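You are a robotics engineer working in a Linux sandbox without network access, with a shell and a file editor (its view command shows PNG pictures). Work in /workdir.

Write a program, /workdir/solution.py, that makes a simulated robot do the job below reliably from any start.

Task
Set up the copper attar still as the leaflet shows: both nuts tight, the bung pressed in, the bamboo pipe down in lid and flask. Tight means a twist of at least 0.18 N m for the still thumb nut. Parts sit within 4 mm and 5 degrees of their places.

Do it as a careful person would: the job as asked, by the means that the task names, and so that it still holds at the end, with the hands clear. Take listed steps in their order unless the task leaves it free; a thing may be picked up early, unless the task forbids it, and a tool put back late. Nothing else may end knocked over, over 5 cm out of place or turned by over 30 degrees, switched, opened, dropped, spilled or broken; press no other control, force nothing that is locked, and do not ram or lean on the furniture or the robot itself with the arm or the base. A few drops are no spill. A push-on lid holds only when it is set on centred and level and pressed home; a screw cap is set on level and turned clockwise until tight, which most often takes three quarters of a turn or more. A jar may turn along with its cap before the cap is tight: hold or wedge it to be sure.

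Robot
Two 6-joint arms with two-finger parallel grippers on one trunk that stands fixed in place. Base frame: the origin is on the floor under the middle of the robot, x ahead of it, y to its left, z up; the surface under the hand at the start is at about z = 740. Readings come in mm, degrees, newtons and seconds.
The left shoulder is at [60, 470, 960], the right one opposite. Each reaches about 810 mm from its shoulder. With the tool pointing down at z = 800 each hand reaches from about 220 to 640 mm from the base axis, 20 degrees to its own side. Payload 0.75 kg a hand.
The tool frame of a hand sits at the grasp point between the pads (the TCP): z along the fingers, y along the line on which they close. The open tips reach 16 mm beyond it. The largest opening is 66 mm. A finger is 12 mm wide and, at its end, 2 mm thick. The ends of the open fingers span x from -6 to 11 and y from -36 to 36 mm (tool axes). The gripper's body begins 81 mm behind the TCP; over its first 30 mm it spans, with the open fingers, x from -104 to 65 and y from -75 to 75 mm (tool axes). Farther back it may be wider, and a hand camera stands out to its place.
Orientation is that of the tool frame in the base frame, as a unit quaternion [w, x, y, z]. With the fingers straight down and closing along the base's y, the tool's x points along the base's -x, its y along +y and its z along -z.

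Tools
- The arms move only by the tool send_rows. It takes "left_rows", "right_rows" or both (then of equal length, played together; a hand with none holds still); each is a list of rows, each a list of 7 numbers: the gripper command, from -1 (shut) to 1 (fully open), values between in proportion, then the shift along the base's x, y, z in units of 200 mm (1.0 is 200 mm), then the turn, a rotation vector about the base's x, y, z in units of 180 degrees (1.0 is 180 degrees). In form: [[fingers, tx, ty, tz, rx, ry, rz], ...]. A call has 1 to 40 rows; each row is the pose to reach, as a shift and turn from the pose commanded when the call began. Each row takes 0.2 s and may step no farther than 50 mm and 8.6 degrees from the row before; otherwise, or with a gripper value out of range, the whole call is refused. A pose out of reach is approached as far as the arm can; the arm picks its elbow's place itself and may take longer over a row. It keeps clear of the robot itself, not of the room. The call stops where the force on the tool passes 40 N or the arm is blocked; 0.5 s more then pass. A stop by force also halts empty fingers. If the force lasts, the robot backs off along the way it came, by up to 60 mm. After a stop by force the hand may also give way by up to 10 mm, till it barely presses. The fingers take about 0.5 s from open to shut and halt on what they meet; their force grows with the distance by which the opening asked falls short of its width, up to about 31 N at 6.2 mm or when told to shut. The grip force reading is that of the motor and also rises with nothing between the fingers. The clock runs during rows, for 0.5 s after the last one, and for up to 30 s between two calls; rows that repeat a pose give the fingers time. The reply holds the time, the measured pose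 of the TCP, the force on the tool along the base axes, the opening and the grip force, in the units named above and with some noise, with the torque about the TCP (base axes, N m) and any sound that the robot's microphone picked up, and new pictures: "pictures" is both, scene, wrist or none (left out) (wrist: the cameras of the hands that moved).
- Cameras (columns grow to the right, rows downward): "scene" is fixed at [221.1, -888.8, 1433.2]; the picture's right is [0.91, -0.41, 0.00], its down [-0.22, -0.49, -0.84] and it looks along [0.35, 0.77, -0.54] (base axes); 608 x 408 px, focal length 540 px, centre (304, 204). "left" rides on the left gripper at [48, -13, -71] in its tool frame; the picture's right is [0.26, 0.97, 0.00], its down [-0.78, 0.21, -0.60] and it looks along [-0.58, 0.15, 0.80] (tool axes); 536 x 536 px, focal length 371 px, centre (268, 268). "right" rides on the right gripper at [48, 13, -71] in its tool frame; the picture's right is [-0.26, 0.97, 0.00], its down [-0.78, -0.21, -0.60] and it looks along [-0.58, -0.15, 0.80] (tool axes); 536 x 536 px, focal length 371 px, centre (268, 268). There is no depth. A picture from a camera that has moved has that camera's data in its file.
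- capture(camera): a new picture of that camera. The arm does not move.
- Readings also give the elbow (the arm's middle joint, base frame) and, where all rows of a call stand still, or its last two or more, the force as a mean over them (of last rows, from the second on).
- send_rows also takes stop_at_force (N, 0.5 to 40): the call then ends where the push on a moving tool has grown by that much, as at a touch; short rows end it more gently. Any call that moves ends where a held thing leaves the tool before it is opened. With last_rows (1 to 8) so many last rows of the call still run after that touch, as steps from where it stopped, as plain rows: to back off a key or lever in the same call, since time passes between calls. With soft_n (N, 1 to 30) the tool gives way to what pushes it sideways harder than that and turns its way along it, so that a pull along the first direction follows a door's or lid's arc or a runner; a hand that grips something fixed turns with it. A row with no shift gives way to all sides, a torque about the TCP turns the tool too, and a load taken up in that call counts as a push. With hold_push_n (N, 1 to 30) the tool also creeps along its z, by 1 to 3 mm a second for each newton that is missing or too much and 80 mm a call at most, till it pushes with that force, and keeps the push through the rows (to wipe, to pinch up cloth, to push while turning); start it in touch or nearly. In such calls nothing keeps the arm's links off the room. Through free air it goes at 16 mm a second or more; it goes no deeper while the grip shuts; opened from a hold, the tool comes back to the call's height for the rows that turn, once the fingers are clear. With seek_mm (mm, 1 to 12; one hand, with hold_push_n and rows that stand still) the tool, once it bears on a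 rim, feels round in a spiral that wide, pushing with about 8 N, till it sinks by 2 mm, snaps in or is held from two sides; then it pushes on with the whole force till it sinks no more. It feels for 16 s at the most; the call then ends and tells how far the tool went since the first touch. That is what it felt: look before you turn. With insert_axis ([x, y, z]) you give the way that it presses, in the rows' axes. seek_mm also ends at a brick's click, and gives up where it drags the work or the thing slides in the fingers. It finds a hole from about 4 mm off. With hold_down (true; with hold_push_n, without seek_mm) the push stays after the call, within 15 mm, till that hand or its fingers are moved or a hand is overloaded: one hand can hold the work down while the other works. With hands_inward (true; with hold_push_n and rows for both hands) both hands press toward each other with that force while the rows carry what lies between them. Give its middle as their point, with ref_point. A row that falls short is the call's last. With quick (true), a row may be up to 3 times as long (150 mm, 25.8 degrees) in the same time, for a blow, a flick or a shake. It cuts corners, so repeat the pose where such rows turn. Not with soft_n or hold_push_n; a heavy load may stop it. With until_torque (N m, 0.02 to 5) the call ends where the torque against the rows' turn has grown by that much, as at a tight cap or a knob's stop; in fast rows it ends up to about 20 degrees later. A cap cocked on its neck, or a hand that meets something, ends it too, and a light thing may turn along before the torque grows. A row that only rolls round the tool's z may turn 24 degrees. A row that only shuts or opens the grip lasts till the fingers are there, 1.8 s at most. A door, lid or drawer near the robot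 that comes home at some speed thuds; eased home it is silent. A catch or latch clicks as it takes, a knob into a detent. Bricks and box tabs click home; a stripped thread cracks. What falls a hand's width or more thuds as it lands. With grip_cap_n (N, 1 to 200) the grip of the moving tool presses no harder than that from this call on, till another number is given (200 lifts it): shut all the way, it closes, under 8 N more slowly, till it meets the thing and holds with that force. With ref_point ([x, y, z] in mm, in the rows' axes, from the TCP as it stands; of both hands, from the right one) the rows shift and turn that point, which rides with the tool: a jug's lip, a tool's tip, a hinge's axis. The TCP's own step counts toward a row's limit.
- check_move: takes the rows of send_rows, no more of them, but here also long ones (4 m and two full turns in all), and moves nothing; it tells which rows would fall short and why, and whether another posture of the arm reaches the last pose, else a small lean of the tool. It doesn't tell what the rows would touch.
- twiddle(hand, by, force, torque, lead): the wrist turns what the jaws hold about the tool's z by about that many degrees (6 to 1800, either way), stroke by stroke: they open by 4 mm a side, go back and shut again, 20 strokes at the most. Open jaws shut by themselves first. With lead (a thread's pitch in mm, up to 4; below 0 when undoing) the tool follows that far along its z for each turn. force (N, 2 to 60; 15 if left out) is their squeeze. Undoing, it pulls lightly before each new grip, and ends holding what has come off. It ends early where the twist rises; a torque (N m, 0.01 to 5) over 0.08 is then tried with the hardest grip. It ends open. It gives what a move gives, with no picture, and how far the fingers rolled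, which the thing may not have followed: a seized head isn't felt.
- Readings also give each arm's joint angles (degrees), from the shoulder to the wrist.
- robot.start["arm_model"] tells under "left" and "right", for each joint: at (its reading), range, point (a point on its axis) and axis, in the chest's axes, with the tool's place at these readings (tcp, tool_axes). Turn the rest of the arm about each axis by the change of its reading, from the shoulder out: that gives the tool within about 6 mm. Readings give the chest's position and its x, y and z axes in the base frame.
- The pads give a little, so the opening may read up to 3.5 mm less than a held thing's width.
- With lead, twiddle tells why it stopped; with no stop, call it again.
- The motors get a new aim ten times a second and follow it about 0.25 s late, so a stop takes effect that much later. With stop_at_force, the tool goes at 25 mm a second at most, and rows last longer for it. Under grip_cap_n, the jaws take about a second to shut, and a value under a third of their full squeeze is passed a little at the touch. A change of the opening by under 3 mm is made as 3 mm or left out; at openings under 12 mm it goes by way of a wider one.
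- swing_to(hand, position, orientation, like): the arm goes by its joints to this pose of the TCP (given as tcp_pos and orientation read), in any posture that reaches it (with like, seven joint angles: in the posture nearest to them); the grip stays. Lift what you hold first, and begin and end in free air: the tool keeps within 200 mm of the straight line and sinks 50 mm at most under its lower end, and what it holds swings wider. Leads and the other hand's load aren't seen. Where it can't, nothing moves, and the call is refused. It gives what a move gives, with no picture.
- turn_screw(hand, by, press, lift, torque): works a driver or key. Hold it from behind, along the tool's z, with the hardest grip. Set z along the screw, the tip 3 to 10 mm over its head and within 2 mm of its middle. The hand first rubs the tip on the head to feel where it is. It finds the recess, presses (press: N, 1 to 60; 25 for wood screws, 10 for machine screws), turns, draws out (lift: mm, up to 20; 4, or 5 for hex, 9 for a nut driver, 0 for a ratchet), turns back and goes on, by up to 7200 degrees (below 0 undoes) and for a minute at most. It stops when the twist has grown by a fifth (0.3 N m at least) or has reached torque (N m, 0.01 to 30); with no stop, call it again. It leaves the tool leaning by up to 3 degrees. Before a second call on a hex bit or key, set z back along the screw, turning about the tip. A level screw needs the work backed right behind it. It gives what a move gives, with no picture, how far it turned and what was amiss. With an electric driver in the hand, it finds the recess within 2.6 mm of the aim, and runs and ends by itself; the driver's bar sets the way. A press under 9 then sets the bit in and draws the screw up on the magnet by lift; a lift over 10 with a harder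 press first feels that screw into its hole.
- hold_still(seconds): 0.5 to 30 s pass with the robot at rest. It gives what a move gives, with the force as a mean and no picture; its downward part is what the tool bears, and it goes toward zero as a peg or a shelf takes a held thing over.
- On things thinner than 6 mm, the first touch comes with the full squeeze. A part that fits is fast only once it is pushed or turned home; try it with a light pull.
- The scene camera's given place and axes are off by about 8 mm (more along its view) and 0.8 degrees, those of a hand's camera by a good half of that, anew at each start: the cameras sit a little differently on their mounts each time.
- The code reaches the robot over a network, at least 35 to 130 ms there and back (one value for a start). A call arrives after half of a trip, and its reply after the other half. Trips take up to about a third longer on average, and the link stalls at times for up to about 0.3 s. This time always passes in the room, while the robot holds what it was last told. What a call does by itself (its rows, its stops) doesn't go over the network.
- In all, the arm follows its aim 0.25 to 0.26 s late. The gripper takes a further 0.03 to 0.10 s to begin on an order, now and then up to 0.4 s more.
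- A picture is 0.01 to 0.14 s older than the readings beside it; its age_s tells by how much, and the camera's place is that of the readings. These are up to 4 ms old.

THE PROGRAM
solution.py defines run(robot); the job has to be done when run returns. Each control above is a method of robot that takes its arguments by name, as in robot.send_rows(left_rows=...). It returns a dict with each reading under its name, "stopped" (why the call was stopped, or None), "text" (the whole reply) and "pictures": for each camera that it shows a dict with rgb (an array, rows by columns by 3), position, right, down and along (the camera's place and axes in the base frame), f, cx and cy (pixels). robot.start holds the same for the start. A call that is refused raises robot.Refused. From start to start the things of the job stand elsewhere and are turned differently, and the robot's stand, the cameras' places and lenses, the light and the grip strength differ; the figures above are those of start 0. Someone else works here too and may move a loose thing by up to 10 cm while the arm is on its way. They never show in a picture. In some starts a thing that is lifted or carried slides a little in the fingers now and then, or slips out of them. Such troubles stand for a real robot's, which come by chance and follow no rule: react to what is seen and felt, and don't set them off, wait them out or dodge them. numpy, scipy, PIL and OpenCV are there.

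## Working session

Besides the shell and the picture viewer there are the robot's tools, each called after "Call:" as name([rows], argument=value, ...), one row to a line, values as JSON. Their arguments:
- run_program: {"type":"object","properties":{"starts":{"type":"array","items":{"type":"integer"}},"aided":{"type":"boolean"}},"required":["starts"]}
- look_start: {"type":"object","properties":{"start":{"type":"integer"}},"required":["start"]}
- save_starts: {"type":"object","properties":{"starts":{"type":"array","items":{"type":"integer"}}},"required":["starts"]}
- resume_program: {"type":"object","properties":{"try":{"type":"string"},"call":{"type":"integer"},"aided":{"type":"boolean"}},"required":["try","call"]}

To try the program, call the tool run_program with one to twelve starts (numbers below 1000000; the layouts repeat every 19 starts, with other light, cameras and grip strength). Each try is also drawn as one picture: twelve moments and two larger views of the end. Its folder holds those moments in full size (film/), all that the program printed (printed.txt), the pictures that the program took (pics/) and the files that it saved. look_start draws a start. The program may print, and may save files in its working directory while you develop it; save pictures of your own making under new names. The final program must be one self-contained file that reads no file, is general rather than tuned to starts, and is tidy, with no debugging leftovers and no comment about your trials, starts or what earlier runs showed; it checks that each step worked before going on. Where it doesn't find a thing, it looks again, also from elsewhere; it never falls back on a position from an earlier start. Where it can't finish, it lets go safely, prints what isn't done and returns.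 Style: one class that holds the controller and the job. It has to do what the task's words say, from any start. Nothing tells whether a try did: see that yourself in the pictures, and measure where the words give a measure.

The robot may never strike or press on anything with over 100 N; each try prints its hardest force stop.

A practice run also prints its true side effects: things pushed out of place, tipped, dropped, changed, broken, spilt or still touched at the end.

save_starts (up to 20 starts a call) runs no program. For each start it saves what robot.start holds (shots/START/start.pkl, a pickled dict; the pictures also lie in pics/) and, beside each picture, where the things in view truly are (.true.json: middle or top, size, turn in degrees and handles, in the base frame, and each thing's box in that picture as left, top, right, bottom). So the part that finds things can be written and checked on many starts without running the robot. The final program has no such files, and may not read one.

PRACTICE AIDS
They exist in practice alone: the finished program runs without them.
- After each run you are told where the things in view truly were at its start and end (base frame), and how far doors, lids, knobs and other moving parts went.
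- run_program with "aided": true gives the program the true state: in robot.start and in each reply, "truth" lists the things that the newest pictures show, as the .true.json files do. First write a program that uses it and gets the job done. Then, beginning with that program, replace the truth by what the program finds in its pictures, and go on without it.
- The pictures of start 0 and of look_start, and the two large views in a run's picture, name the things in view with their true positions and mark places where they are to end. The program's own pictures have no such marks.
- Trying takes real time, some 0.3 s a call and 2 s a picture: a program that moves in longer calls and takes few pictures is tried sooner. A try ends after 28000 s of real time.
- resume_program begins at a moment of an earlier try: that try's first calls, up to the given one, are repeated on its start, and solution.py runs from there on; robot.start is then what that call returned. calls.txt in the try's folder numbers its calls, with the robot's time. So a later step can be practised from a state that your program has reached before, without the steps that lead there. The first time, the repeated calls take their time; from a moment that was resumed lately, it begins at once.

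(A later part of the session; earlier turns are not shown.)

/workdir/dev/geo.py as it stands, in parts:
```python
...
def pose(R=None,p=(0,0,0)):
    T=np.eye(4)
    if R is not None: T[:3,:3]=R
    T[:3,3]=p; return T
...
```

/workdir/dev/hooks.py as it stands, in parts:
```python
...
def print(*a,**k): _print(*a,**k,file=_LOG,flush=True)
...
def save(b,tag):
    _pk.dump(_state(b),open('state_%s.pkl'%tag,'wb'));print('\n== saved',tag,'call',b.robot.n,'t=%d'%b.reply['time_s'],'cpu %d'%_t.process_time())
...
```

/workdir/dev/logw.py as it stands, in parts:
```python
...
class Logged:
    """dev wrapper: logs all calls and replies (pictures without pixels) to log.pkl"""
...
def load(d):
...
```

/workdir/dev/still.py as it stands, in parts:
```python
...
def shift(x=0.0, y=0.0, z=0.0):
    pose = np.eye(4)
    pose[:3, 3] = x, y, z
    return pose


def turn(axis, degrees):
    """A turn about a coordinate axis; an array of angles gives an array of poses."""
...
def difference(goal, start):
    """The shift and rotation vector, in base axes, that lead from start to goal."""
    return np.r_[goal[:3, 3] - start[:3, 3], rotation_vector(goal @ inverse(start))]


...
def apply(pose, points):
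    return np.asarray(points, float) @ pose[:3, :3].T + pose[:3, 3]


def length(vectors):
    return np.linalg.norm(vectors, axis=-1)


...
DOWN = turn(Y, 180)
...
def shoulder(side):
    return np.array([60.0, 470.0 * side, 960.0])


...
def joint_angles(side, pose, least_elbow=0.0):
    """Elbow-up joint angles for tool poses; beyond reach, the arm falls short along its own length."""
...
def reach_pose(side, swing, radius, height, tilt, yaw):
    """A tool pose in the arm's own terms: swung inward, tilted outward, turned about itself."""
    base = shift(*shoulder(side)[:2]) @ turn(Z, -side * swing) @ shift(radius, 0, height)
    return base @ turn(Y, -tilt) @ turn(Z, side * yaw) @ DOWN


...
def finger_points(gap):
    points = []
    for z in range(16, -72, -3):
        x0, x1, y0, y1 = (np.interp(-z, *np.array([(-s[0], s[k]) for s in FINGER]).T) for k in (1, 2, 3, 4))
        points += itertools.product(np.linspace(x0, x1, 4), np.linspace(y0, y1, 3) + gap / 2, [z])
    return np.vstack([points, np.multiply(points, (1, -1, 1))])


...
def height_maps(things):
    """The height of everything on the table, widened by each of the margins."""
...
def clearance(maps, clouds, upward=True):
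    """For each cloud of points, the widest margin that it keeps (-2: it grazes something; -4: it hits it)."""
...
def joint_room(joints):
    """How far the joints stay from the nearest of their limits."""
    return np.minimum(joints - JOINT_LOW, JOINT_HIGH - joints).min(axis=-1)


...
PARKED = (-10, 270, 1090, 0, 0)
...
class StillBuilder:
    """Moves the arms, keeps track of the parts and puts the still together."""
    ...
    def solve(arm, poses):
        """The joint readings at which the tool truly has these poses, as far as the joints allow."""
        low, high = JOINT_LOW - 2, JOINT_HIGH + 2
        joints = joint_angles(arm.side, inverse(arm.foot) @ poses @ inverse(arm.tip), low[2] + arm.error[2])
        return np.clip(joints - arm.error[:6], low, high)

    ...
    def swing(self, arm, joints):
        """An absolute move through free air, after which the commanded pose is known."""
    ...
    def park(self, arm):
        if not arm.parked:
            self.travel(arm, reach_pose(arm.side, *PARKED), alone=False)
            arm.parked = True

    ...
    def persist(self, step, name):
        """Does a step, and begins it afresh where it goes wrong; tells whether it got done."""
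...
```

```bash
cd /workdir; cat dev/build.sh; cat dev/hooks.py; cat dev/x_all.py; ls dev; cat dev/sub.py
```

```text
#!/bin/bash
# concatenates the sources; with an argument, solution.py becomes a dev wrapper round that experiment
cd /workdir; cat src/*.py > dev/still.py
if [ -n "$1" ]; then (cat dev/still.py; echo; echo "import sys; sys.path.insert(0,'/workdir/dev'); from logw import Logged"; cat dev/hooks.py dev/$1) > solution.py; else grep -v "^ *DEBUG and " dev/still.py > solution.py; fi
python3 -m py_compile solution.py; wc -l solution.py

# ---- dev hooks
import time as _t, pickle as _pk
DEBUG=True
np.set_printoptions(suppress=True,linewidth=200)
_N={'clay stove':'stove','spirit burner':'burner','still pot':'pot','steam sieve':'sieve','petal basket':'basket','sealing ring':'ring','still lid':'lid','cooling tub':'tub','receiver flask':'flask','bamboo pipe':'pipe','still thumb nut':'nut','cork bung':'bung','nut holder':'holder','pipe holder':'rack','leaflet':'leaflet'}
def _f(a,n=1): return '('+','.join('%.*f'%(n,x) for x in a)+')'
_LOG=open('dev.txt','w')
_print=print
def print(*a,**k): _print(*a,**k,file=_LOG,flush=True)
def _state(b): return dict(arms=[dict(vars(a)) for a in b.arms],things={n:t.pose for n,t in b.things.items()},rest={k:v for k,v in vars(b).items() if k not in('arms','things','robot','reply')})
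def save(b,tag):
    _pk.dump(_state(b),open('state_%s.pkl'%tag,'wb'));print('\n== saved',tag,'call',b.robot.n,'t=%d'%b.reply['time_s'],'cpu %d'%_t.process_time())
def restore(b,f):
    s=_pk.load(open(f,'rb'))
    for a,d in zip(b.arms,s['arms']): vars(a).update(d);a.body=body_points(a.side)
    for n,p in s['things'].items(): b.suppose(n,p)
    vars(b).update(s['rest'])
    for t in b.threads.values(): vars(t).setdefault('excess',0.0)
    if not b.outlying.any(): b.outlying=distance_from([Record(shape=shape_of(n),pose=p) for n,p in _pk.load(open(f[:f.rindex('/')]+'/state_insta_burner.pkl','rb'))['things'].items() if n!='leaflet'])
def _wrap(name,show):
    f=getattr(StillBuilder,name)
    def g(self,*a,**k):
        try: r=f(self,*a,**k)
        except RuntimeError:
            if name in('confirm','measure'): _snap(self,'FAIL '+name,2)
            raise
        show(self,r,*a,**k);return r
    setattr(StillBuilder,name,g)
_last={}
_V=open('views.pkl','wb')
def _snap(b,tag,n=1):
    s=_state(b);s['rest'].pop('outlying');s['rest'].pop('ground',0)
    for a in s['arms']: a.pop('window');a.pop('body')
    _pk.dump((tag,b.robot.n,s,[(c,v.arm.name,v.joints,v.gap,v.lens,[x.pose for x in v.blinds]) for c,v in _last['v'][-n:]]),_V);_V.flush()
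_wrap('photograph',lambda b,r,*a:_last.update(v=(_last.get('v',[])+[(b.robot.n,r)])[-4:]))
_wrap('agreement',lambda b,r,*a:_last.update(s=r))
_wrap('plan',lambda b,r,n,*a,**k:print(' plan',n,r.arm.name,'cost %.1f'%r.cost,'tilt %.0f'%lean(r.grasp@DOWN),'w',r.hold.width,'at',_f(b.things[n].pose[:3,3],0),'lean %.0f'%lean(b.things[n].pose),'' if r.spot is None else 'via'+_f(r.spot[:2,3],0)) or _last.update(g=r.grasp))
_wrap('confirm',lambda b,r,a,n:print('  confirm#%d %.2f'%(b.robot.n,_last['s']),end='') or _snap(b,'confirm '+n))
_wrap('pick',lambda b,r,n,p:print('  gap',b.reading(p.arm,'finger_gap')))
_P=shift(3,0,13)
_wrap('measure',lambda b,r,a,*k,**kw:print('  hold#%d'%(b.robot.n),_f(difference(inverse(_P)@a.in_hand@_last.get('g',inverse(a.in_hand))@_P,SAME))) or _snap(b,'hold '+a.held,2))
_wrap('inspect',lambda b,r,n,*a:print('  inspect#%d %.2f'%(b.robot.n,_last['s']),r) or _snap(b,'inspect '+n,3))
def _sound(b,r,*a,**k):
    for k,v in b.reply.items():
        if 'sound' in k or 'heard' in k: print('  SOUND#%d'%b.robot.n,v)
_wrap('send',_sound)
def _tr(b,arm,*what):
    r=b.robot.capture(camera=arm.name);t=r.get('truth')
    if not t: return
    t=t['things'] if isinstance(t,dict) else t
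    print('  truth',[(x['name'].split()[-1],_f(x['centre'],0),x.get('yaw'),x.get('tilt')) for x in t if any(w in x['name'] for w in what or('pot','thumb')) and 'holder' not in x['name']])
_wrap('see_pot',lambda b,r:_snap(b,'see_pot',2))
_persist=StillBuilder.persist
_skip=[None]
def _p(b,step,name):
    tag=step.__name__[:5]+'_'+name
    if _skip[0] and _skip[0]!=tag: return True
    _skip[0]=None
    save(b,tag);r=_persist(b,step,name)
    if name=='parts': print({n:_f(t.pose[:3,3],0) for n,t in b.things.items() if n in NUTS},[n for n in SHAPES if n not in b.things])
    return r
StillBuilder.persist=_p
_wrap('find',lambda b,r,v,n,**k:k and print('  find',n,r,_f(b.things[n].pose[:3,3]) if r else '','lean %d'%lean(b.things[n].pose) if r else ''))
_wrap('look_closely',lambda b,r,n:print('  close#%d'%b.robot.n,n,r,'%.2f'%_last['s']) or _snap(b,'close '+n,2))
def resume(robot,d,tag,state=None):
    b=StillBuilder(Logged(robot));restore(b,'/workdir/runs/%s/state_%s.pkl'%(d,state or tag));_skip[0]=tag;return b
def _rep(b,tag):
    views=[b.photograph(a) for a in b.arms if not a.parked]
    for names in (['lid'],['flask','bung'],['pipe']): b.refit(views,names,IN_SEAT)
    s=inverse(b.things['stove'].pose);P=s@b.things['pipe'].pose
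    print('\n',tag,'spout',_f(apply(s@b.things['lid'].pose,[0,0,50])),'foot',_f(b.on_stove('flask')),'bung',_f(b.on_stove('bung')),'short',_f(apply(P,[-LEG_X,0,56])),'long',_f(apply(P,[LEG_X,0,0])),'rot',_f(rotation_vector(P)))
def run(robot):
    b=StillBuilder(Logged(robot));b.run()
__pycache__
ba.py
ba2.py
build.sh
calls.py
cu.py
cv.py
dr.sh
e1.py
e10.py
e11.py
e2.py
e20.py
e21.py
e22.py
e23.py
e24.py
e3.py
e4.py
e5.py
e6.py
e7.py
e8.py
e9.py
ed.py
fake.py
fb.py
geo.py
hooks.py
j1.py
j2.py
j3.py
j4.py
j5.py
j6.py
j7.py
k1.py
kin.py
lay.py
le.py
logw.py
lv.py
mf.py
models0.py
mont.py
mv.py
n1.py
n2.py
n3.py
n4.py
nb.py
nb2.py
nb3.py
nb4.py
nb5.py
o1.py
o2.py
o3.py
o4.pkl
o4.py
o5.py
o6.py
o7.py
o8.py
off.py
ov.sh
p1.py
pf.py
pv.py
q1.py
q124.py
q155.py
q155b.py
q155c.py
q155d.py
q167.py
q167b.py
q169.py
q2.py
q3.py
q4.py
qpipe.py
r1.py
r2.py
rp.py
rv.py
rz.py
sh.py
slipwhere.py
st.py
still.py
sub.py
sv.py
t1.py
t2.py
t3.py
t4.py
t5.py
t6.py
t7.py
t8.py
t9.py
tilt.py
tq.sh
tr.py
ts.py
ty.py
unused.py
x_a.py
x_all.py
x_b.py
x_drop.py
x_drop2.py
x_n.py
x_n2.py
x_n3.py
x_n4.py
x_p.py
x_r.py
x_retry.py
x_seek.py
x_survey.py
x_tip.py
x_tip2.py
x_tq.py
x_w.py
import os
os.chdir('/workdir/src')
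def sub(f,a,b,c=1):
    f=[x for x in os.listdir('.') if x.startswith(f) and x.endswith('.py')][0]
    s=open(f).read();assert a in s,(f,a);open(f,'w').write(s.replace(a,b,c))
def cut(f,a,z,b):
    "replace from a up to (not including) z"
    f=[x for x in os.listdir('.') if x.startswith(f) and x.endswith('.py')][0]
    s=open(f).read();i=s.index(a);j=s.index(z,i+1) if z else len(s);open(f,'w').write(s[:i]+b+s[j:])
```

```bash
cd /workdir; tail -36 runs/065_start220/calls.txt | cut -c1-200; cat dev/logw.py; cat dev/calls.py; grep -l "out of reach" runs/0[45]*/dev.txt runs/06*/dev.txt runs/0[456]*/printed.txt 2>/dev/null
```

```text
58 104.1 s capture
59 108.6 s send_rows
60 108.8 s capture
61 112.8 s send_rows
62 112.9 s capture
63 147.5 s send_rows
64 150.2 s send_rows
65 150.3 s capture
66 155.2 s send_rows
67 156.0 s send_rows
68 156.1 s capture
69 161.1 s send_rows
70 163.3 s send_rows
71 166.1 s send_rows
72 167.0 s swing_to
73 168.5 s send_rows
74 171.3 s send_rows
75 172.1 s swing_to
76 173.6 s send_rows
77 176.4 s send_rows
78 177.2 s swing_to
79 178.7 s send_rows
80 181.6 s send_rows
81 182.4 s swing_to
82 183.9 s send_rows
83 186.7 s send_rows
84 187.7 s swing_to
85 189.2 s send_rows
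86 192.0 s send_rows
87 192.9 s swing_to
88 194.4 s send_rows
89 197.0 s send_rows
90 197.8 s swing_to
91 202.6 s send_rows
92 207.2 s send_rows
93 208.2 s send_rows
import pickle, os, numpy as np
class Logged:
    """dev wrapper: logs all calls and replies (pictures without pixels) to log.pkl"""
    def __init__(s,robot):
        s._r=robot; s.start=robot.start; s.Refused=robot.Refused; s.n=0
        s._f=open('log.pkl','wb'); s._put('start',{},robot.start)
    def _put(s,name,kw,r):
        r=dict(r)
        if r.get('pictures'):
            import cv2
            r['pictures']={k:{a:(b if a!='rgb' else cv2.imencode('.jpg',b[...,::-1],[cv2.IMWRITE_JPEG_QUALITY,93,cv2.IMWRITE_JPEG_SAMPLING_FACTOR,0x111111])[1]) for a,b in v.items()} for k,v in r['pictures'].items()}
        pickle.dump((s.n,name,kw,r),s._f); s._f.flush()
    def __getattr__(s,name):
        f=getattr(s._r,name)
        def g(**kw):
            r=f(**kw)
            if name!='check_move': s.n+=1
            s._put(name,kw,r); return r
        return g
def load(d):
    import cv2,glob
    if isinstance(d,int): d=glob.glob('/workdir/runs/%03d_*'%d)[0]
    out=[]
    with open(d+'/log.pkl','rb') as f:
        while True:
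            try: e=pickle.load(f)
            except EOFError: break
            for v in (e[3].get('pictures') or {}).values(): v['rgb']=np.ascontiguousarray(cv2.imdecode(v['rgb'],1)[...,::-1])
            out.append(e)
    return out
from off import *
np.set_printoptions(suppress=True,linewidth=200)
d,a,lo,hi=sys.argv[1:5]
for n,name,kw,r in load('/workdir/runs/'+d):
    if int(lo)<=n<=int(hi):
        if name=='capture': print(n,name,kw);continue
        rows=kw.get(a+'_rows')
        print(n,name,len(rows) if rows else list(kw),np.round(np.array(rows[-1])*[1,200,200,200,180,180,180],1) if rows else '',r[a+'_tcp_pos'],'F',r[a+'_wrist_force'],r[a+'_finger_gap'],r[a+'_joint angles'],(r['stopped'] or '')[:30])
runs/061_start192/dev.txt
runs/062_start199/dev.txt
runs/065_start218/printed.txt
runs/065_start220/printed.txt
```

```bash
cd /workdir; bash dev/build.sh x_all.py
```

```text
2277 solution.py
```

Call:
run_program(starts=[220])

```text
start 220: the program ran to its end; ended at 2108 s after 1102 calls; force stops 0; side effects: none; picture: runs/066_start220/film.png
truly, at the start (base frame, mm): clay stove middle [430.0, -57.0, 787.0], turned -93.0 degrees; spirit burner middle [268.0, 477.0, 757.0], turned -149.0 degrees; still pot middle [482.0, 221.0, 800.0], turned -91.0 degrees; steam sieve middle [503.0, 438.0, 785.0], turned -147.0 degrees; petal basket middle [326.0, 376.0, 770.0], turned -4.0 degrees; sealing ring middle [253.0, 56.0, 744.0], turned 179.0 degrees; still lid middle [275.0, 218.0, 766.0], turned 0.0 degrees; cooling tub middle [551.0, -333.0, 772.0], turned -33.0 degrees; receiver flask middle [513.0, -523.0, 802.0], turned 85.0 degrees; bamboo pipe middle [391.0, -384.0, 811.0], turned -107.0 degrees; still thumb nut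 middle [214.0, -341.0, 748.0], turned 0.0 degrees; still thumb nut middle [213.0, -33.0, 748.0], turned -100.0 degrees; cork bung middle [251.0, -238.0, 752.0], turned -94.0 degrees; nut holder middle [260.0, -115.0, 750.0], turned -90.0 degrees; pipe holder middle [391.0, -384.0, 782.0], turned -107.0 degrees
truly, at the end (base frame, mm): clay stove middle [430.0, -57.0, 787.0], turned -94.0 degrees; still pot middle [436.0, 29.0, 855.0], turned -92.0 degrees; sealing ring middle [435.0, 30.0, 893.0], turned -138.0 degrees; still lid middle [438.0, 30.0, 923.0], turned -92.0 degrees; cooling tub middle [425.0, -147.0, 787.0], turned -26.0 degrees; receiver flask middle [423.0, -147.0, 822.0], turned 29.0 degrees; bamboo pipe middle [430.0, -59.0, 930.0], turned -95.0 degrees; still thumb nut middle [509.0, 26.0, 908.0], turned 144.0 degrees; still thumb nut middle [363.0, 32.0, 908.0], turned -2.0 degrees; cork bung middle [424.0, -147.0, 884.0], turned 127.0 degrees; pipe holder middle [389.0, -384.0, 782.0], turned -108.0 degrees
```

```bash
cd /workdir; grep -n "Setback" runs/066_start220/dev.txt; cat > dev/x_burner.py <<'E'
def run(robot):
    b=StillBuilder(Logged(robot))
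    global ATTEMPTS
    ATTEMPTS=3
    b.persist(b.get_ready,'parts') and b.persist(b.install,'burner')
E
bash dev/build.sh x_burner.py; cd dev; python3 - <<'E'
from logw import load
for d in ('061_start192','062_start199'):
    for n,name,kw,r in load('/workdir/runs/'+d):
        if 'out of reach' in r.get('text',''):
            print(d,n,name,[k for k in kw]); print(r['text'][:900]); 
E
```

```text
2280 solution.py
061_start192 772 send_rows ['right_rows']
time_s: 1448.9
left_tcp_pos: [325.8, 514.1, 1089.7]
left_orientation: [0.006, -0.064, 0.998, -0.007]
left_wrist_force: [5.2, -0.2, 2.2]
left_torque: [0.06, 0.04, 0.04]
left_finger_gap: 66.0
left_finger_force: 0.0
left_joint angles: [-10.1, -17.1, 0.0, 102.3, 0.8, 94.3, -2.7]
left_elbow: [28.9, 465.1, 1264.0]
right_tcp_pos: [275.0, -424.1, 860.0]
right_orientation: [0.036, 0.578, 0.711, 0.398]
right_wrist_force: [-0.5, -1.3, 3.3]
right_torque: [0.07, 0.01, 0.02]
right_finger_gap: 13.1
right_finger_force: 27.9
right_joint angles: [-27.6, -11.9, 0.0, 166.0, 81.2, 45.4, -20.0]
right_elbow: [57.1, -468.1, 1265.9]
right hand out of reach, approached as far as the arm can: row 2 (row 2: the arm would meet the robot's body; short by 5.0 mm and 0.0 degrees)
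right joints allow a turn about the tool's z of: [0.0, -150.0]
chest position: [0.0, -0.1, 960.0]
chest axes: [[1.0, 0.0, 0.0], [0.0, 1.0, 0.
061_start192 778 send_rows ['right_rows']
time_s: 1458.3
left_tcp_pos: [325.8, 514.1, 1089.7]
left_orientation: [0.006, -0.064, 0.998, -0.007]
left_wrist_force: [4.4, -0.6, 2.6]
left_torque: [0.02, 0.08, 0.09]
left_finger_gap: 66.0
left_finger_force: 0.1
left_joint angles: [-10.1, -17.1, 0.0, 102.3, 0.8, 94.3, -2.7]
left_elbow: [28.9, 465.1, 1264.0]
right_tcp_pos: [275.3, -424.2, 858.9]
right_orientation: [0.035, 0.578, 0.712, 0.397]
right_wrist_force: [0.7, -0.6, 3.1]
right_torque: [0.03, 0.08, 0.0]
right_finger_gap: 13.0
right_finger_force: 27.9
right_joint angles: [-27.4, -11.7, 0.0, 166.0, 81.4, 45.0, -20.1]
right_elbow: [57.9, -469.1, 1266.0]
right hand out of reach, approached as far as the arm can: row 2 (row 2: the arm would meet the robot's body; short by 5.0 mm and 0.0 degrees)
right joints allow a turn about the tool's z of: [0.0, 0.0]
chest position: [0.0, -0.1, 960.0]
chest axes: [[1.0, 0.0, 0.0], [0.0, 1.0, 0.0], [
061_start192 832 send_rows ['right_rows']
time_s: 1565.4
left_tcp_pos: [325.7, 514.1, 1089.6]
left_orientation: [0.006, -0.064, 0.998, -0.007]
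left_wrist_force: [4.3, -0.2, 2.6]
left_torque: [0.02, 0.06, 0.03]
left_finger_gap: 66.0
left_finger_force: 0.0
left_joint angles: [-10.1, -17.1, 0.0, 102.3, 0.8, 94.3, -2.7]
left_elbow: [28.8, 463.9, 1264.1]
right_tcp_pos: [273.8, -423.6, 863.4]
right_orientation: [0.043, 0.583, 0.71, 0.392]
right_wrist_force: [1.2, 0.2, 1.9]
right_torque: [0.05, 0.02, 0.02]
right_finger_gap: 14.6
right_finger_force: 28.2
right_joint angles: [-26.5, -14.7, 0.0, 166.4, 80.3, 44.1, -16.8]
right_elbow: [43.9, -461.9, 1265.0]
right hand out of reach, approached as far as the arm can: row 4 (row 4: the arm would meet the robot's body; short by 6.0 mm and 0.0 degrees)
right joints allow a turn about the tool's z of: [0.0, -150.0]
chest position: [0.0, -0.1, 960.0]
chest axes: [[1.0, 0.0, 0.0], [0.0, 1.0, 0.0],
061_start192 837 send_rows ['right_rows']
time_s: 1573.7
left_tcp_pos: [325.7, 514.1, 1089.6]
left_orientation: [0.006, -0.064, 0.998, -0.007]
left_wrist_force: [4.0, -0.6, 1.7]
left_torque: [0.02, 0.06, 0.07]
left_finger_gap: 66.0
left_finger_force: 0.1
left_joint angles: [-10.1, -17.1, 0.0, 102.3, 0.8, 94.3, -2.7]
left_elbow: [28.8, 463.9, 1264.1]
right_tcp_pos: [273.6, -423.6, 863.2]
right_orientation: [0.043, 0.581, 0.712, 0.392]
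right_wrist_force: [2.5, 0.8, 3.5]
right_torque: [0.0, 0.11, -0.02]
right_finger_gap: 14.6
right_finger_force: 28.0
right_joint angles: [-26.6, -14.6, 0.0, 166.4, 80.1, 44.1, -17.1]
right_elbow: [44.0, -462.0, 1265.0]
right hand out of reach, approached as far as the arm can: row 3 (row 3: the arm would meet the robot's body; short by 6.0 mm and 0.0 degrees)
right joints allow a turn about the tool's z of: [0.0, -150.0]
chest position: [0.0, -0.1, 960.0]
chest axes: [[1.0, 0.0, 0.0], [0.0, 1.0, 0.0]
061_start192 892 send_rows ['right_rows']
time_s: 1681.5
left_tcp_pos: [325.7, 514.3, 1089.6]
left_orientation: [0.006, -0.064, 0.998, -0.007]
left_wrist_force: [4.2, 0.2, 1.5]
left_torque: [0.0, 0.06, 0.06]
left_finger_gap: 66.0
left_finger_force: 0.0
left_joint angles: [-10.1, -17.2, 0.0, 102.4, 0.8, 94.3, -2.7]
left_elbow: [28.8, 463.9, 1264.1]
right_tcp_pos: [273.3, -422.2, 858.2]
right_orientation: [0.037, 0.584, 0.715, 0.383]
right_wrist_force: [1.3, -1.1, 3.2]
right_torque: [0.04, 0.07, 0.04]
right_finger_gap: 14.6
right_finger_force: 27.8
right_joint angles: [-25.0, -13.6, 0.0, 166.4, 80.9, 42.6, -16.9]
right_elbow: [49.0, -465.1, 1265.9]
right hand out of reach, approached as far as the arm can: row 1 (row 1: the arm would meet the robot's body; short by 4.0 mm and 0.0 degrees)
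right joints allow a turn about the tool's z of: [0.0, -150.0]
chest position: [0.0, -0.1, 960.0]
chest axes: [[1.0, 0.0, 0.0], [0.0, 1.0, 0.0],
061_start192 898 send_rows ['right_rows']
time_s: 1690.8
left_tcp_pos: [325.7, 514.3, 1089.6]
left_orientation: [0.006, -0.064, 0.998, -0.007]
left_wrist_force: [3.8, -0.2, 2.2]
left_torque: [0.0, 0.07, 0.08]
left_finger_gap: 66.0
left_finger_force: 0.2
left_joint angles: [-10.1, -17.2, 0.0, 102.4, 0.8, 94.3, -2.7]
left_elbow: [28.8, 463.9, 1264.1]
right_tcp_pos: [272.9, -422.8, 859.9]
right_orientation: [0.039, 0.582, 0.716, 0.383]
right_wrist_force: [2.0, 0.6, 2.9]
right_torque: [0.08, 0.03, 0.03]
right_finger_gap: 14.6
right_finger_force: 27.7
right_joint angles: [-25.3, -14.2, 0.0, 166.3, 79.9, 42.9, -16.3]
right_elbow: [45.1, -463.0, 1265.1]
right hand out of reach, approached as far as the arm can: row 2 (row 2: the arm would meet the robot's body; short by 5.0 mm and 0.0 degrees)
right joints allow a turn about the tool's z of: [0.0, -160.0]
chest position: [0.0, -0.1, 960.0]
chest axes: [[1.0, 0.0, 0.0], [0.0, 1.0, 0.0],
061_start192 952 send_rows ['right_rows']
time_s: 1796.9
left_tcp_pos: [325.7, 514.3, 1089.5]
left_orientation: [0.006, -0.064, 0.998, -0.007]
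left_wrist_force: [2.8, -0.4, 1.5]
left_torque: [-0.02, 0.04, 0.07]
left_finger_gap: 66.0
left_finger_force: 0.0
left_joint angles: [-10.1, -17.2, 0.0, 102.4, 0.8, 94.3, -2.7]
left_elbow: [28.8, 463.9, 1264.1]
right_tcp_pos: [273.6, -424.1, 863.0]
right_orientation: [0.043, 0.581, 0.712, 0.391]
right_wrist_force: [0.9, -2.6, -0.7]
right_torque: [0.04, -0.04, 0.02]
right_finger_gap: 14.6
right_finger_force: 27.9
right_joint angles: [-26.6, -14.7, 0.0, 166.4, 79.8, 44.1, -16.9]
right_elbow: [44.0, -462.0, 1265.2]
right hand out of reach, approached as far as the arm can: row 3 (row 3: the arm would meet the robot's body; short by 5.0 mm and 0.0 degrees)
right joints allow a turn about the tool's z of: [0.0, -160.0]
chest position: [0.0, -0.1, 960.0]
chest axes: [[1.0, 0.0, 0.0], [0.0, 1.0, 
061_start192 957 send_rows ['right_rows']
time_s: 1805.0
left_tcp_pos: [325.6, 514.3, 1089.5]
left_orientation: [0.006, -0.064, 0.998, -0.007]
left_wrist_force: [3.9, -0.3, 2.5]
left_torque: [-0.03, 0.01, 0.07]
left_finger_gap: 66.0
left_finger_force: 0.1
left_joint angles: [-10.1, -17.2, 0.0, 102.4, 0.8, 94.3, -2.7]
left_elbow: [28.8, 463.9, 1264.1]
right_tcp_pos: [274.5, -425.0, 862.3]
right_orientation: [0.043, 0.583, 0.712, 0.389]
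right_wrist_force: [1.7, 0.5, 3.2]
right_torque: [0.1, 0.03, 0.04]
right_finger_gap: 14.6
right_finger_force: 28.0
right_joint angles: [-26.5, -14.4, 0.0, 166.2, 80.0, 43.7, -16.8]
right_elbow: [45.0, -462.9, 1265.1]
right hand out of reach, approached as far as the arm can: row 3 (row 3: the arm would meet the robot's body; short by 4.0 mm and 0.0 degrees)
right joints allow a turn about the tool's z of: [0.0, -150.0]
chest position: [0.0, -0.1, 960.0]
chest axes: [[1.0, 0.0, 0.0], [0.0, 1.0, 0.0]
062_start199 82 send_rows ['left_rows']
time_s: 169.8
left_tcp_pos: [569.4, 332.9, 929.5]
left_orientation: [-0.247, 0.69, -0.65, 0.201]
left_wrist_force: [0.8, 0.2, 0.7]
left_mean force: [-0.45, 0.24, -0.19]
left_torque: [0.02, 0.11, -0.02]
left_finger_gap: 65.2
left_finger_force: 0.0
left_joint angles: [21.4, 18.5, 0.0, 98.6, -31.8, 33.6, 136.9]
left_elbow: [201.0, 415.0, 1226.0]
left hand out of reach, approached as far as the arm can: row 1 (row 1: the arm can't take that pose from this posture; short by 0.0 mm and 3.0 degrees)
right_tcp_pos: [324.5, -517.7, 1089.7]
right_orientation: [-0.001, 0.086, 0.996, 0.0]
right_wrist_force: [5.3, 0.8, 3.1]
right_mean force: [5.19, 0.05, 2.61]
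right_torque: [-0.06, -0.06, -0.08]
right_finger_gap: 65.8
right_finger_force: 0.2
right_joint angles: [-10.2, -16.8, 0.0, 102.0, 0.0, 94.9, -0.3]
right_elbow: [31.0, -464.9, 1264.0]
left joints allow a turn about the tool's z of: [310.0, -40.0
```

Call:
resume_program(try="065_start220", call=68)

```text
start 220: the program ran to its end; ended at 373 s after 108 calls; force stops 0; side effects: none; picture: runs/067_start220/film.png
truly, at the start (base frame, mm): clay stove middle [430.0, -57.0, 787.0], turned -93.0 degrees; spirit burner middle [268.0, 477.0, 757.0], turned -149.0 degrees; still pot middle [482.0, 221.0, 800.0], turned -91.0 degrees; steam sieve middle [503.0, 438.0, 785.0], turned -147.0 degrees; petal basket middle [326.0, 376.0, 770.0], turned -4.0 degrees; sealing ring middle [253.0, 56.0, 744.0], turned 179.0 degrees; still lid middle [275.0, 218.0, 766.0], turned 0.0 degrees; cooling tub middle [551.0, -333.0, 772.0], turned -33.0 degrees; receiver flask middle [513.0, -523.0, 802.0], turned 85.0 degrees; bamboo pipe middle [391.0, -384.0, 811.0], turned -107.0 degrees; still thumb nut middle [214.0, -341.0, 748.0], turned 0.0 degrees; still thumb nut middle [213.0, -33.0, 748.0], turned -100.0 degrees; cork bung middle [251.0, -238.0, 752.0], turned -94.0 degrees; nut holder middle [260.0, -115.0, 750.0], turned -90.0 degrees; pipe holder middle [391.0, -384.0, 782.0], turned -107.0 degrees
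truly, at the end (base frame, mm): clay stove middle [430.0, -57.0, 787.0], turned -93.0 degrees; spirit burner middle [435.0, 29.0, 772.0], turned -49.0 degrees; still pot middle [482.0, 221.0, 800.0], turned -91.0 degrees; steam sieve middle [503.0, 438.0, 785.0], turned -147.0 degrees; petal basket middle [326.0, 376.0, 770.0], turned -4.0 degrees; sealing ring middle [253.0, 56.0, 744.0], turned 179.0 degrees; still lid middle [275.0, 218.0, 766.0], turned 0.0 degrees; cooling tub middle [551.0, -333.0, 772.0], turned -33.0 degrees; receiver flask middle [513.0, -523.0, 802.0], turned 85.0 degrees; bamboo pipe middle [391.0, -384.0, 811.0], turned -107.0 degrees; still thumb nut middle [214.0, -341.0, 748.0], turned 0.0 degrees; still thumb nut middle [213.0, -33.0, 748.0], turned -100.0 degrees; cork bung middle [251.0, -238.0, 752.0], turned -94.0 degrees; nut holder middle [260.0, -115.0, 750.0], turned -90.0 degrees; leaflet middle [708.0, 34.0, 873.0], turned -98.0 degrees; pipe holder middle [391.0, -384.0, 782.0], turned -107.0 degrees
```

```bash
cd /workdir; cat src/d_room.py; cat runs/067_start220/dev.txt | cut -c1-400; cd dev; python3 calls.py 067_start220 left 58 80 | cut -c1-220
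```

```text
# ---------------------------------------------------------------- free room

CELL = 2.0
MAP_CORNER, MAP_CELLS = np.array([-100.0, -900.0]), np.array([560, 900])
MARGINS = (0, 2, 4, 6, 10, 16)
STAND_EDGE = np.array([178, 0, 836])


def box_points(x, y, z, step):
    """Points all over a box's surface."""
    ticks = [np.linspace(low, high, 2 + int((high - low) / step)) for low, high in (x, y, z)]
    grid = np.stack(np.meshgrid(*ticks, indexing="ij"), axis=-1)
    surface = np.ones(grid.shape[:3], bool)
    surface[1:-1, 1:-1, 1:-1] = False
    return grid[surface]


def body_blocks(side):
    """The gripper's rail, housing, bracket, wrist and camera, in the tool frame."""
    boxes = (((-24, 16), (-75, 75), (-111, -80)), ((-36, 30), (-52, 52), (-111, -83)),
             ((-95, -35), (-42, 42), (-140, -89)), ((-106, -95), (-42, 42), (-140, -100)),
             ((-42, 42), (-42, 42), (-240, -111)))
    lens = turn(Z, -15 * side) @ shift(49.7, 0, -71) @ turn(Y, -37)
    return [*(block(UNSEEN, *box) for box in boxes), block(UNSEEN, (-8, 8), (-8, 8), (-20, -3), lens)]


def body_points(side):
    return np.vstack([apply(piece.at, box_points(*piece.bounds, 12)) for piece in body_blocks(side)])


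HAND_SHAPE = solid(360, *body_blocks(1), body_blocks(-1)[-1])
FOREARM_SHAPE = solid(0, tube(UNSEEN, 0, 55, -FOREARM, 30))
FINGER_SHAPE = solid(360, *(block(UNSEEN, (-4 - 0.35 * back, 9 + 0.22 * back), (0.1 * back, 5 + 0.45 * back),
                                  (16 - back, 8 - back)) for back in range(0, 80, 8)))


def finger_points(gap):
    points = []
    for z in range(16, -72, -3):
        x0, x1, y0, y1 = (np.interp(-z, *np.array([(-s[0], s[k]) for s in FINGER]).T) for k in (1, 2, 3, 4))
        points += itertools.product(np.linspace(x0, x1, 4), np.linspace(y0, y1, 3) + gap / 2, [z])
    return np.vstack([points, np.multiply(points, (1, -1, 1))])


def map_cells(points):
    cells = np.clip(((points[..., :2] - MAP_CORNER) / CELL + 0.5).astype(int), 0, MAP_CELLS - 1)
    return cells[..., 0], cells[..., 1]


def height_maps(things):
    """The height of everything on the table, widened by each of the margins."""
    heights = np.full(MAP_CELLS, TABLE, np.float32)
    heights[:map_cells(STAND_EDGE)[X]] = STAND_EDGE[Z]
    for side in BOTH:
        cv2.circle(heights, [int(c) for c in map_cells(shoulder(side))[::-1]], int(85 / CELL), TABLE + 160, -1)
    for thing in things:
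        points = apply(thing.pose, thing.shape.points)
        ticks = [CELL * np.arange(points[:, k].min() // CELL, points[:, k].max() / CELL) for k in (X, Y)]
        tops = np.stack(np.meshgrid(*ticks, TABLE + 500), axis=-1).reshape(-1, 3)
        tops[:, Z] -= first_hit(thing, tops, np.broadcast_to(PLUMB, tops.shape))
        points = np.vstack([points, tops])
        np.maximum.at(heights, map_cells(points), points[:, Z])
    kernels = (cv2.getStructuringElement(cv2.MORPH_ELLIPSE, (2 * int(m / CELL) + 1,) * 2) for m in MARGINS)
    return [cv2.dilate(heights, kernel) for kernel in kernels]


def distance_from(things):
    """A map of how far each spot is from what is surely table: all that lies between the things on it."""
    points = np.vstack([apply(thing.pose, thing.shape.points) for thing in things])
    hull = cv2.convexHull(np.stack(map_cells(points)[::-1], axis=-1).astype(np.int32))
    return CELL * cv2.distanceTransform(cv2.fillConvexPoly(np.ones(MAP_CELLS, np.uint8), hull, 0), cv2.DIST_L2, 5)


def carried(poses, points):
    """Points of the tool frame at each of several tool poses."""
    return points @ poses[:, :3, :3].transpose(0, 2, 1) + poses[:, None, :3, 3]


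def clearance(maps, clouds, upward=True):
    """For each cloud of points, the widest margin that it keeps (-2: it grazes something; -4: it hits it)."""
    cells = map_cells(clouds)
    kept = np.where((clouds[..., Z] > maps[0][cells] - 3).all(axis=1), -2, -4)
    for margin, heights in zip(MARGINS, maps):
        kept[(clouds[..., Z] > heights[cells] + margin * upward).all(axis=1)] = margin
    return kept


def forearm_points(poses, joints):
    """Points along the underside of the forearm, for each pose."""
    frames = turn(Z, joints[:, 0]) @ turn(Y, joints[:, 1] + joints[:, 2])
    frames[:, :3, 3] = poses[:, :3, 3] - HAND * poses[:, :3, 2]
    return carried(frames, np.array([(35, y, -z) for y in (-30, -10, 10, 30) for z in range(40, 300, 20)]))


def joint_room(joints):
    """How far the joints stay from the nearest of their limits."""
    return np.minimum(joints - JOINT_LOW, JOINT_HIGH - joints).min(axis=-1)



== saved get_r_parts call 0 t=156 cpu 0
{'nut 1': '(219,-33,740)', 'nut 2': '(220,-341,741)'} ['nut']

== saved insta_burner call 62 t=268 cpu 29
 plan burner left cost 5.8 tilt 9 w 17 at (215,403,740) lean 0 
  confirm#65 0.88 33.8/1.8 17.4/0.7 9.9/0.3 7.8/0.1 5.7/0.3 |  confirm#71 0.82 2.4/0.8 1.4/0.2 0.2/0.2 |  gap 16.3
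  stove [0.87, 0.81]  burner [0.87, 0.87]  hold#85 (-0.2,-0.0,0.3,0.1,-1.1,-0.0)
 91.9/2.4 78.1/0.9 60.6/0.9 46.1/1.2 29.0/1.0 15.3/1.0 8.8/1.3 6.3/0.5 | 5.9/0.4 2.3/1.8 1.2/0.9 |  stove [0.8, 0.78]  burner [0.91, 0.89]  hold#98 (0.0,-0.0,0.4,0.2,-0.3,0.0)
  misfit 0.6 z1.3 t1.0
  stove [0.82, 0.8]  burner [0.93, 0.87]  misfit 0.6 z0.1 t0.6
  inspect#108 0.90 True
58 capture {'camera': 'left'}
59 send_rows 19 [  1.  218.5 -30.  -26.4 -53.6 -15.7  69.2] [420.3, 42.4, 1041.6] F [6.5, -8.6, 2.3] 66.0 [49.8, 14.6, 0.0, 83.3, 0.4, 42.0, 119.8] 
60 capture {'camera': 'left'}
61 send_rows 17 [  1.  230.6 324.5  53.9 -14.5  14.9  62.7] [648.8, 366.5, 1101.3] F [-12.5, 2.2, -5.7] 66.0 [10.0, 27.4, 0.0, 49.8, -0.2, 67.8, 150.4] 
62 capture {'camera': 'left'}
63 send_rows 20 [   1.  -335.6    8.  -171.9   37.4   14.2 -111.5] [313.9, 378.4, 937.3] F [6.1, -1.8, 0.3] 66.0 [17.5, -10.8, 0.0, 126.3, 3.5, 65.5, 41.5] 
64 send_rows 10 [   1.   -99.4   24.8 -124.2    0.2    8.6  -26.3] [215.1, 401.5, 820.6] F [1.3, -0.7, 3.1] 66.0 [19.4, -5.1, 0.0, 150.6, 5.5, 44.4, 14.4] 
65 capture {'camera': 'left'}
66 send_rows 3 [-0.2  0.3  0.5 -6.1  0.   0.   0.1] [216.2, 401.0, 812.6] F [1.2, -0.5, 3.4] 26.9 [19.5, -3.0, 0.0, 150.7, 5.5, 42.2, 14.0] 
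67 send_rows 6 [ -0.2   0.5   2.1 -16.3   0.2   0.    0.5] [217.3, 403.0, 796.1] F [0.8, -1.1, 3.6] 26.9 [19.3, 1.4, 0.0, 151.1, 5.4, 37.6, 14.1] 
68 send_rows 3 [-0.2 -0.4 -0.1 -6.9 -0.   0.1 -0.1] [217.0, 402.9, 788.5] F [1.7, -1.2, 2.9] 26.9 [19.3, 3.3, 0.0, 151.4, 5.7, 35.4, 13.9] 
69 send_rows 2 [-0.2 -0.2  0.1 -2.3  0.   0.1 -0.1] [216.7, 403.0, 786.4] F [2.2, -1.5, 2.4] 26.9 [19.3, 3.8, 0.0, 151.5, 5.8, 34.9, 13.8] 
70 send_rows 2 [-0.2  0.   0.  -1.5 -0.  -0.  -0.1] [216.5, 402.9, 784.3] F [1.7, 0.1, 2.7] 26.9 [19.3, 4.5, 0.0, 151.5, 5.8, 34.4, 13.6] 
71 capture {'camera': 'left'}
72 send_rows 2 [-0.2  0.1 -0.1 -3.5  0.   0.  -0. ] [217.6, 403.1, 781.0] F [1.4, -0.4, 2.2] 26.9 [19.3, 5.3, 0.0, 151.5, 5.8, 33.4, 13.4] 
73 send_rows 2 [-0.2 -0.6  0.  -1.4  0.   0.2  0. ] [216.8, 403.2, 780.0] F [2.1, -0.1, 2.5] 26.9 [19.3, 5.5, 0.0, 151.6, 5.9, 33.0, 13.4] 
74 send_rows 2 [-0.2  0.3 -0.1 -1.5 -0.  -0.1 -0. ] [216.8, 403.2, 778.8] F [1.7, 0.3, 3.0] 26.9 [19.3, 5.9, 0.0, 151.6, 5.9, 32.8, 13.4] 
75 send_rows 3 [-0.4  0.   0.   0.  -0.  -0.  -0. ] [216.9, 401.9, 778.6] F [2.6, -1.0, 3.6] 20.1 [19.3, 5.9, 0.0, 151.6, 6.6, 32.5, 12.9] 
76 send_rows 3 [-1.  0.  0.  0. -0. -0. -0.] [216.9, 402.0, 778.6] F [-0.1, -1.7, 3.8] 16.3 [19.3, 5.9, 0.0, 151.6, 6.5, 32.5, 12.7] 
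77 send_rows 10 [-1.   9.  -3.1 46.2 -0.5 -1.7  0.4] [217.9, 402.0, 819.8] F [-1.0, 0.1, -5.1] 16.3 [19.3, -4.4, 0.0, 150.0, 4.9, 44.4, 14.5] 
78 send_rows 20 [  -1.   137.6 -131.2  158.5    2.5   -3.8   43.3] [359.9, 273.5, 974.6] F [-6.2, 4.5, -3.7] 16.3 [30.9, 4.1, 0.0, 101.7, 4.3, 77.5, 72.7] 
79 send_rows 20 [  -1.    70.6 -237.1  -84.6   -4.9    2.1   62.1] [433.6, 35.8, 891.9] F [0.6, -1.0, 2.2] 16.3 [47.5, 43.8, 0.0, 55.0, 5.5, 73.9, 151.8] 
80 send_rows 1 [-1.  0.  0.  0. -0. -0.  0.] [433.7, 35.7, 891.6] F [0.9, -1.2, 2.7] 16.3 [47.5, 43.8, 0.0, 55.0, 5.5, 73.8, 151.8] 
```

```bash
cd /workdir; cat > solution.py <<'E'
def run(robot):
    print(robot.start['text'][:1300])
E
```

```text
(no output)
```

Call:
resume_program(try="065_start220", call=70)

```text
start 220: the program ran to its end; ended at 163 s after 0 calls; force stops 0; side effects: none; picture: runs/068_start220/film.png
truly, at the start (base frame, mm): clay stove middle [430.0, -57.0, 787.0], turned -93.0 degrees; spirit burner middle [268.0, 477.0, 757.0], turned -149.0 degrees; still pot middle [482.0, 221.0, 800.0], turned -91.0 degrees; steam sieve middle [503.0, 438.0, 785.0], turned -147.0 degrees; petal basket middle [326.0, 376.0, 770.0], turned -4.0 degrees; sealing ring middle [253.0, 56.0, 744.0], turned 179.0 degrees; still lid middle [275.0, 218.0, 766.0], turned 0.0 degrees; cooling tub middle [551.0, -333.0, 772.0], turned -33.0 degrees; receiver flask middle [513.0, -523.0, 802.0], turned 85.0 degrees; bamboo pipe middle [391.0, -384.0, 811.0], turned -107.0 degrees; still thumb nut middle [214.0, -341.0, 748.0], turned 0.0 degrees; still thumb nut middle [213.0, -33.0, 748.0], turned -100.0 degrees; cork bung middle [251.0, -238.0, 752.0], turned -94.0 degrees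; nut holder middle [260.0, -115.0, 750.0], turned -90.0 degrees; pipe holder middle [391.0, -384.0, 782.0], turned -107.0 degrees
truly, at the end (base frame, mm): clay stove middle [430.0, -57.0, 787.0], turned -93.0 degrees; spirit burner middle [211.0, 402.0, 757.0], turned -156.0 degrees; still pot middle [482.0, 221.0, 800.0], turned -91.0 degrees; steam sieve middle [503.0, 438.0, 785.0], turned -147.0 degrees; petal basket middle [326.0, 376.0, 770.0], turned -4.0 degrees; sealing ring middle [253.0, 56.0, 744.0], turned 179.0 degrees; still lid middle [275.0, 218.0, 766.0], turned 0.0 degrees; cooling tub middle [551.0, -333.0, 772.0], turned -33.0 degrees; receiver flask middle [513.0, -523.0, 802.0], turned 85.0 degrees; bamboo pipe middle [391.0, -384.0, 811.0], turned -107.0 degrees; pipe holder middle [391.0, -384.0, 782.0], turned -107.0 degrees
time_s: 163.3
left_tcp_pos: [291.5, 522.8, 808.4]
left_orientation: [0.221, 0.93, 0.28, 0.091]
left_wrist_force: [1.9, 0.3, 3.6]
left_torque: [-0.09, 0.0, -0.05]
left_finger_gap: 66.0
left_finger_force: 0.0
left_joint angles: [-35.8, 4.2, 0.0, 149.8, 51.9, 36.0, 132.3]
left_elbow: [126.2, 518.0, 1255.0]
left hand out of reach, approached as far as the arm can: row 8 (row 8: the arm would meet the robot's body; short by 15.0 mm and 1.0 degrees)
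right_tcp_pos: [325.5, -517.5, 1090.8]
right_orientation: [0.001, 0.085, 0.996, -0.001]
right_wrist_force: [6.3, 0.1, 3.0]
right_torque: [-0.01, -0.07, -0.08]
right_finger_gap: 66.0
right_finger_force: 0.0
right_joint angles: [-10.1, -16.8, 0.0, 101.8, -0.1, 94.9, -0.3]
right_elbow: [30.9, -465.0, 1263.8]
left joints allow a turn about the tool's z of: [0.0, -40.0]
chest position: [0.1, 0.1, 960.0]
chest axes: [[1.0, 0.0, 0.0], [0.0, 1.0, 0.0], [0.0, 0.0, 1.0]]
```

Call:
resume_program(try="065_start220", call=73)

```text
start 220: the program ran to its end; ended at 169 s after 0 calls; force stops 0; side effects: none; picture: runs/069_start220/film.png
truly, at the start (base frame, mm): clay stove middle [430.0, -57.0, 787.0], turned -93.0 degrees; spirit burner middle [268.0, 477.0, 757.0], turned -149.0 degrees; still pot middle [482.0, 221.0, 800.0], turned -91.0 degrees; steam sieve middle [503.0, 438.0, 785.0], turned -147.0 degrees; petal basket middle [326.0, 376.0, 770.0], turned -4.0 degrees; sealing ring middle [253.0, 56.0, 744.0], turned 179.0 degrees; still lid middle [275.0, 218.0, 766.0], turned 0.0 degrees; cooling tub middle [551.0, -333.0, 772.0], turned -33.0 degrees; receiver flask middle [513.0, -523.0, 802.0], turned 85.0 degrees; bamboo pipe middle [391.0, -384.0, 811.0], turned -107.0 degrees; still thumb nut middle [214.0, -341.0, 748.0], turned 0.0 degrees; still thumb nut middle [213.0, -33.0, 748.0], turned -100.0 degrees; cork bung middle [251.0, -238.0, 752.0], turned -94.0 degrees; nut holder middle [260.0, -115.0, 750.0], turned -90.0 degrees; pipe holder middle [391.0, -384.0, 782.0], turned -107.0 degrees
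truly, at the end (base frame, mm): clay stove middle [430.0, -57.0, 787.0], turned -93.0 degrees; spirit burner middle [211.0, 402.0, 757.0], turned -156.0 degrees; still pot middle [482.0, 221.0, 800.0], turned -91.0 degrees; steam sieve middle [503.0, 438.0, 785.0], turned -147.0 degrees; petal basket middle [326.0, 376.0, 770.0], turned -4.0 degrees; sealing ring middle [253.0, 56.0, 744.0], turned 179.0 degrees; still lid middle [275.0, 218.0, 766.0], turned 0.0 degrees; cooling tub middle [551.0, -333.0, 772.0], turned -33.0 degrees; receiver flask middle [513.0, -523.0, 802.0], turned 85.0 degrees; bamboo pipe middle [391.0, -384.0, 811.0], turned -107.0 degrees; cork bung middle [251.0, -238.0, 752.0], turned -94.0 degrees; pipe holder middle [391.0, -384.0, 782.0], turned -107.0 degrees
time_s: 168.5
left_tcp_pos: [291.0, 522.7, 810.0]
left_orientation: [0.221, 0.93, 0.281, 0.091]
left_wrist_force: [1.4, 0.9, 3.6]
left_torque: [-0.09, 0.01, -0.05]
left_finger_gap: 66.0
left_finger_force: 0.0
left_joint angles: [-35.8, 3.7, 0.0, 149.8, 51.4, 36.2, 133.0]
left_elbow: [124.2, 516.0, 1256.0]
left hand out of reach, approached as far as the arm can: row 4 (row 4: the arm would meet the robot's body; short by 17.0 mm and 1.0 degrees)
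right_tcp_pos: [325.5, -517.5, 1090.8]
right_orientation: [0.001, 0.085, 0.996, -0.001]
right_wrist_force: [6.2, 0.1, 3.0]
right_torque: [-0.01, -0.07, -0.08]
right_finger_gap: 66.0
right_finger_force: 0.0
right_joint angles: [-10.1, -16.8, 0.0, 101.8, -0.1, 94.9, -0.3]
right_elbow: [30.9, -465.0, 1263.8]
left joints allow a turn about the tool's z of: [0.0, -40.0]
chest position: [0.1, 0.1, 960.0]
chest axes: [[1.0, 0.0, 0.0], [0.0, 1.0, 0.0], [0.0, 0.0, 1.0]]
```

```bash
cd /workdir; cat > dev/x_self.py <<'E'
def _dist(P,side):
    plat=np.hypot(np.maximum(P[...,0]-178,0),np.maximum(P[...,2]-836,0)).min(axis=-1)
    r=length(P[...,:2]-shoulder(side)[:2])
    col=np.hypot(np.maximum(r-85,0),np.maximum(P[...,2]-1000,0)).min(axis=-1)
    return plat,col
def run(robot):
    b=StillBuilder(Logged(robot))
    b.persist(b.get_ready,'parts');save(b,'insta_burner')
    for a in b.arms*2: b.park(a)
    rng=np.random.default_rng(int(abs(robot.start['left_tcp_pos'][0])*10+b.things['pot'].pose[0,3]))
    out=[];maps=height_maps([])
    for arm in b.arms:
        b.swing(arm,b.solve(arm,reach_pose(arm.side,*PARKED)))
        n=0
        while n<260:
            p=shift(rng.uniform(190,340),arm.side*rng.uniform(100,680),rng.uniform(750,930))@turn(Z,rng.uniform(0,360))@turn(Y,rng.uniform(0,55))@turn(Z,rng.uniform(0,360))@DOWN
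            q=joint_angles(arm.side,p)
            if joint_room(q)<3: continue
            P=apply(p,np.vstack([arm.body,finger_points(66)]))
            if clearance(maps,P[None])[0]<0 or min(_dist(P,arm.side))>55: continue
            row=[1.0,*(difference(p,arm.command)/np.repeat([200,180],3)).tolist()]
            try: t=robot.check_move(**{arm.name+'_rows':[row]})['text']
            except robot.Refused as e: t='REFUSED '+str(e)
            out.append((arm.side,p,q,t));n+=1
    _pk.dump(out,open('self.pkl','wb'))
E
bash dev/build.sh x_self.py
```

```text
2300 solution.py
```

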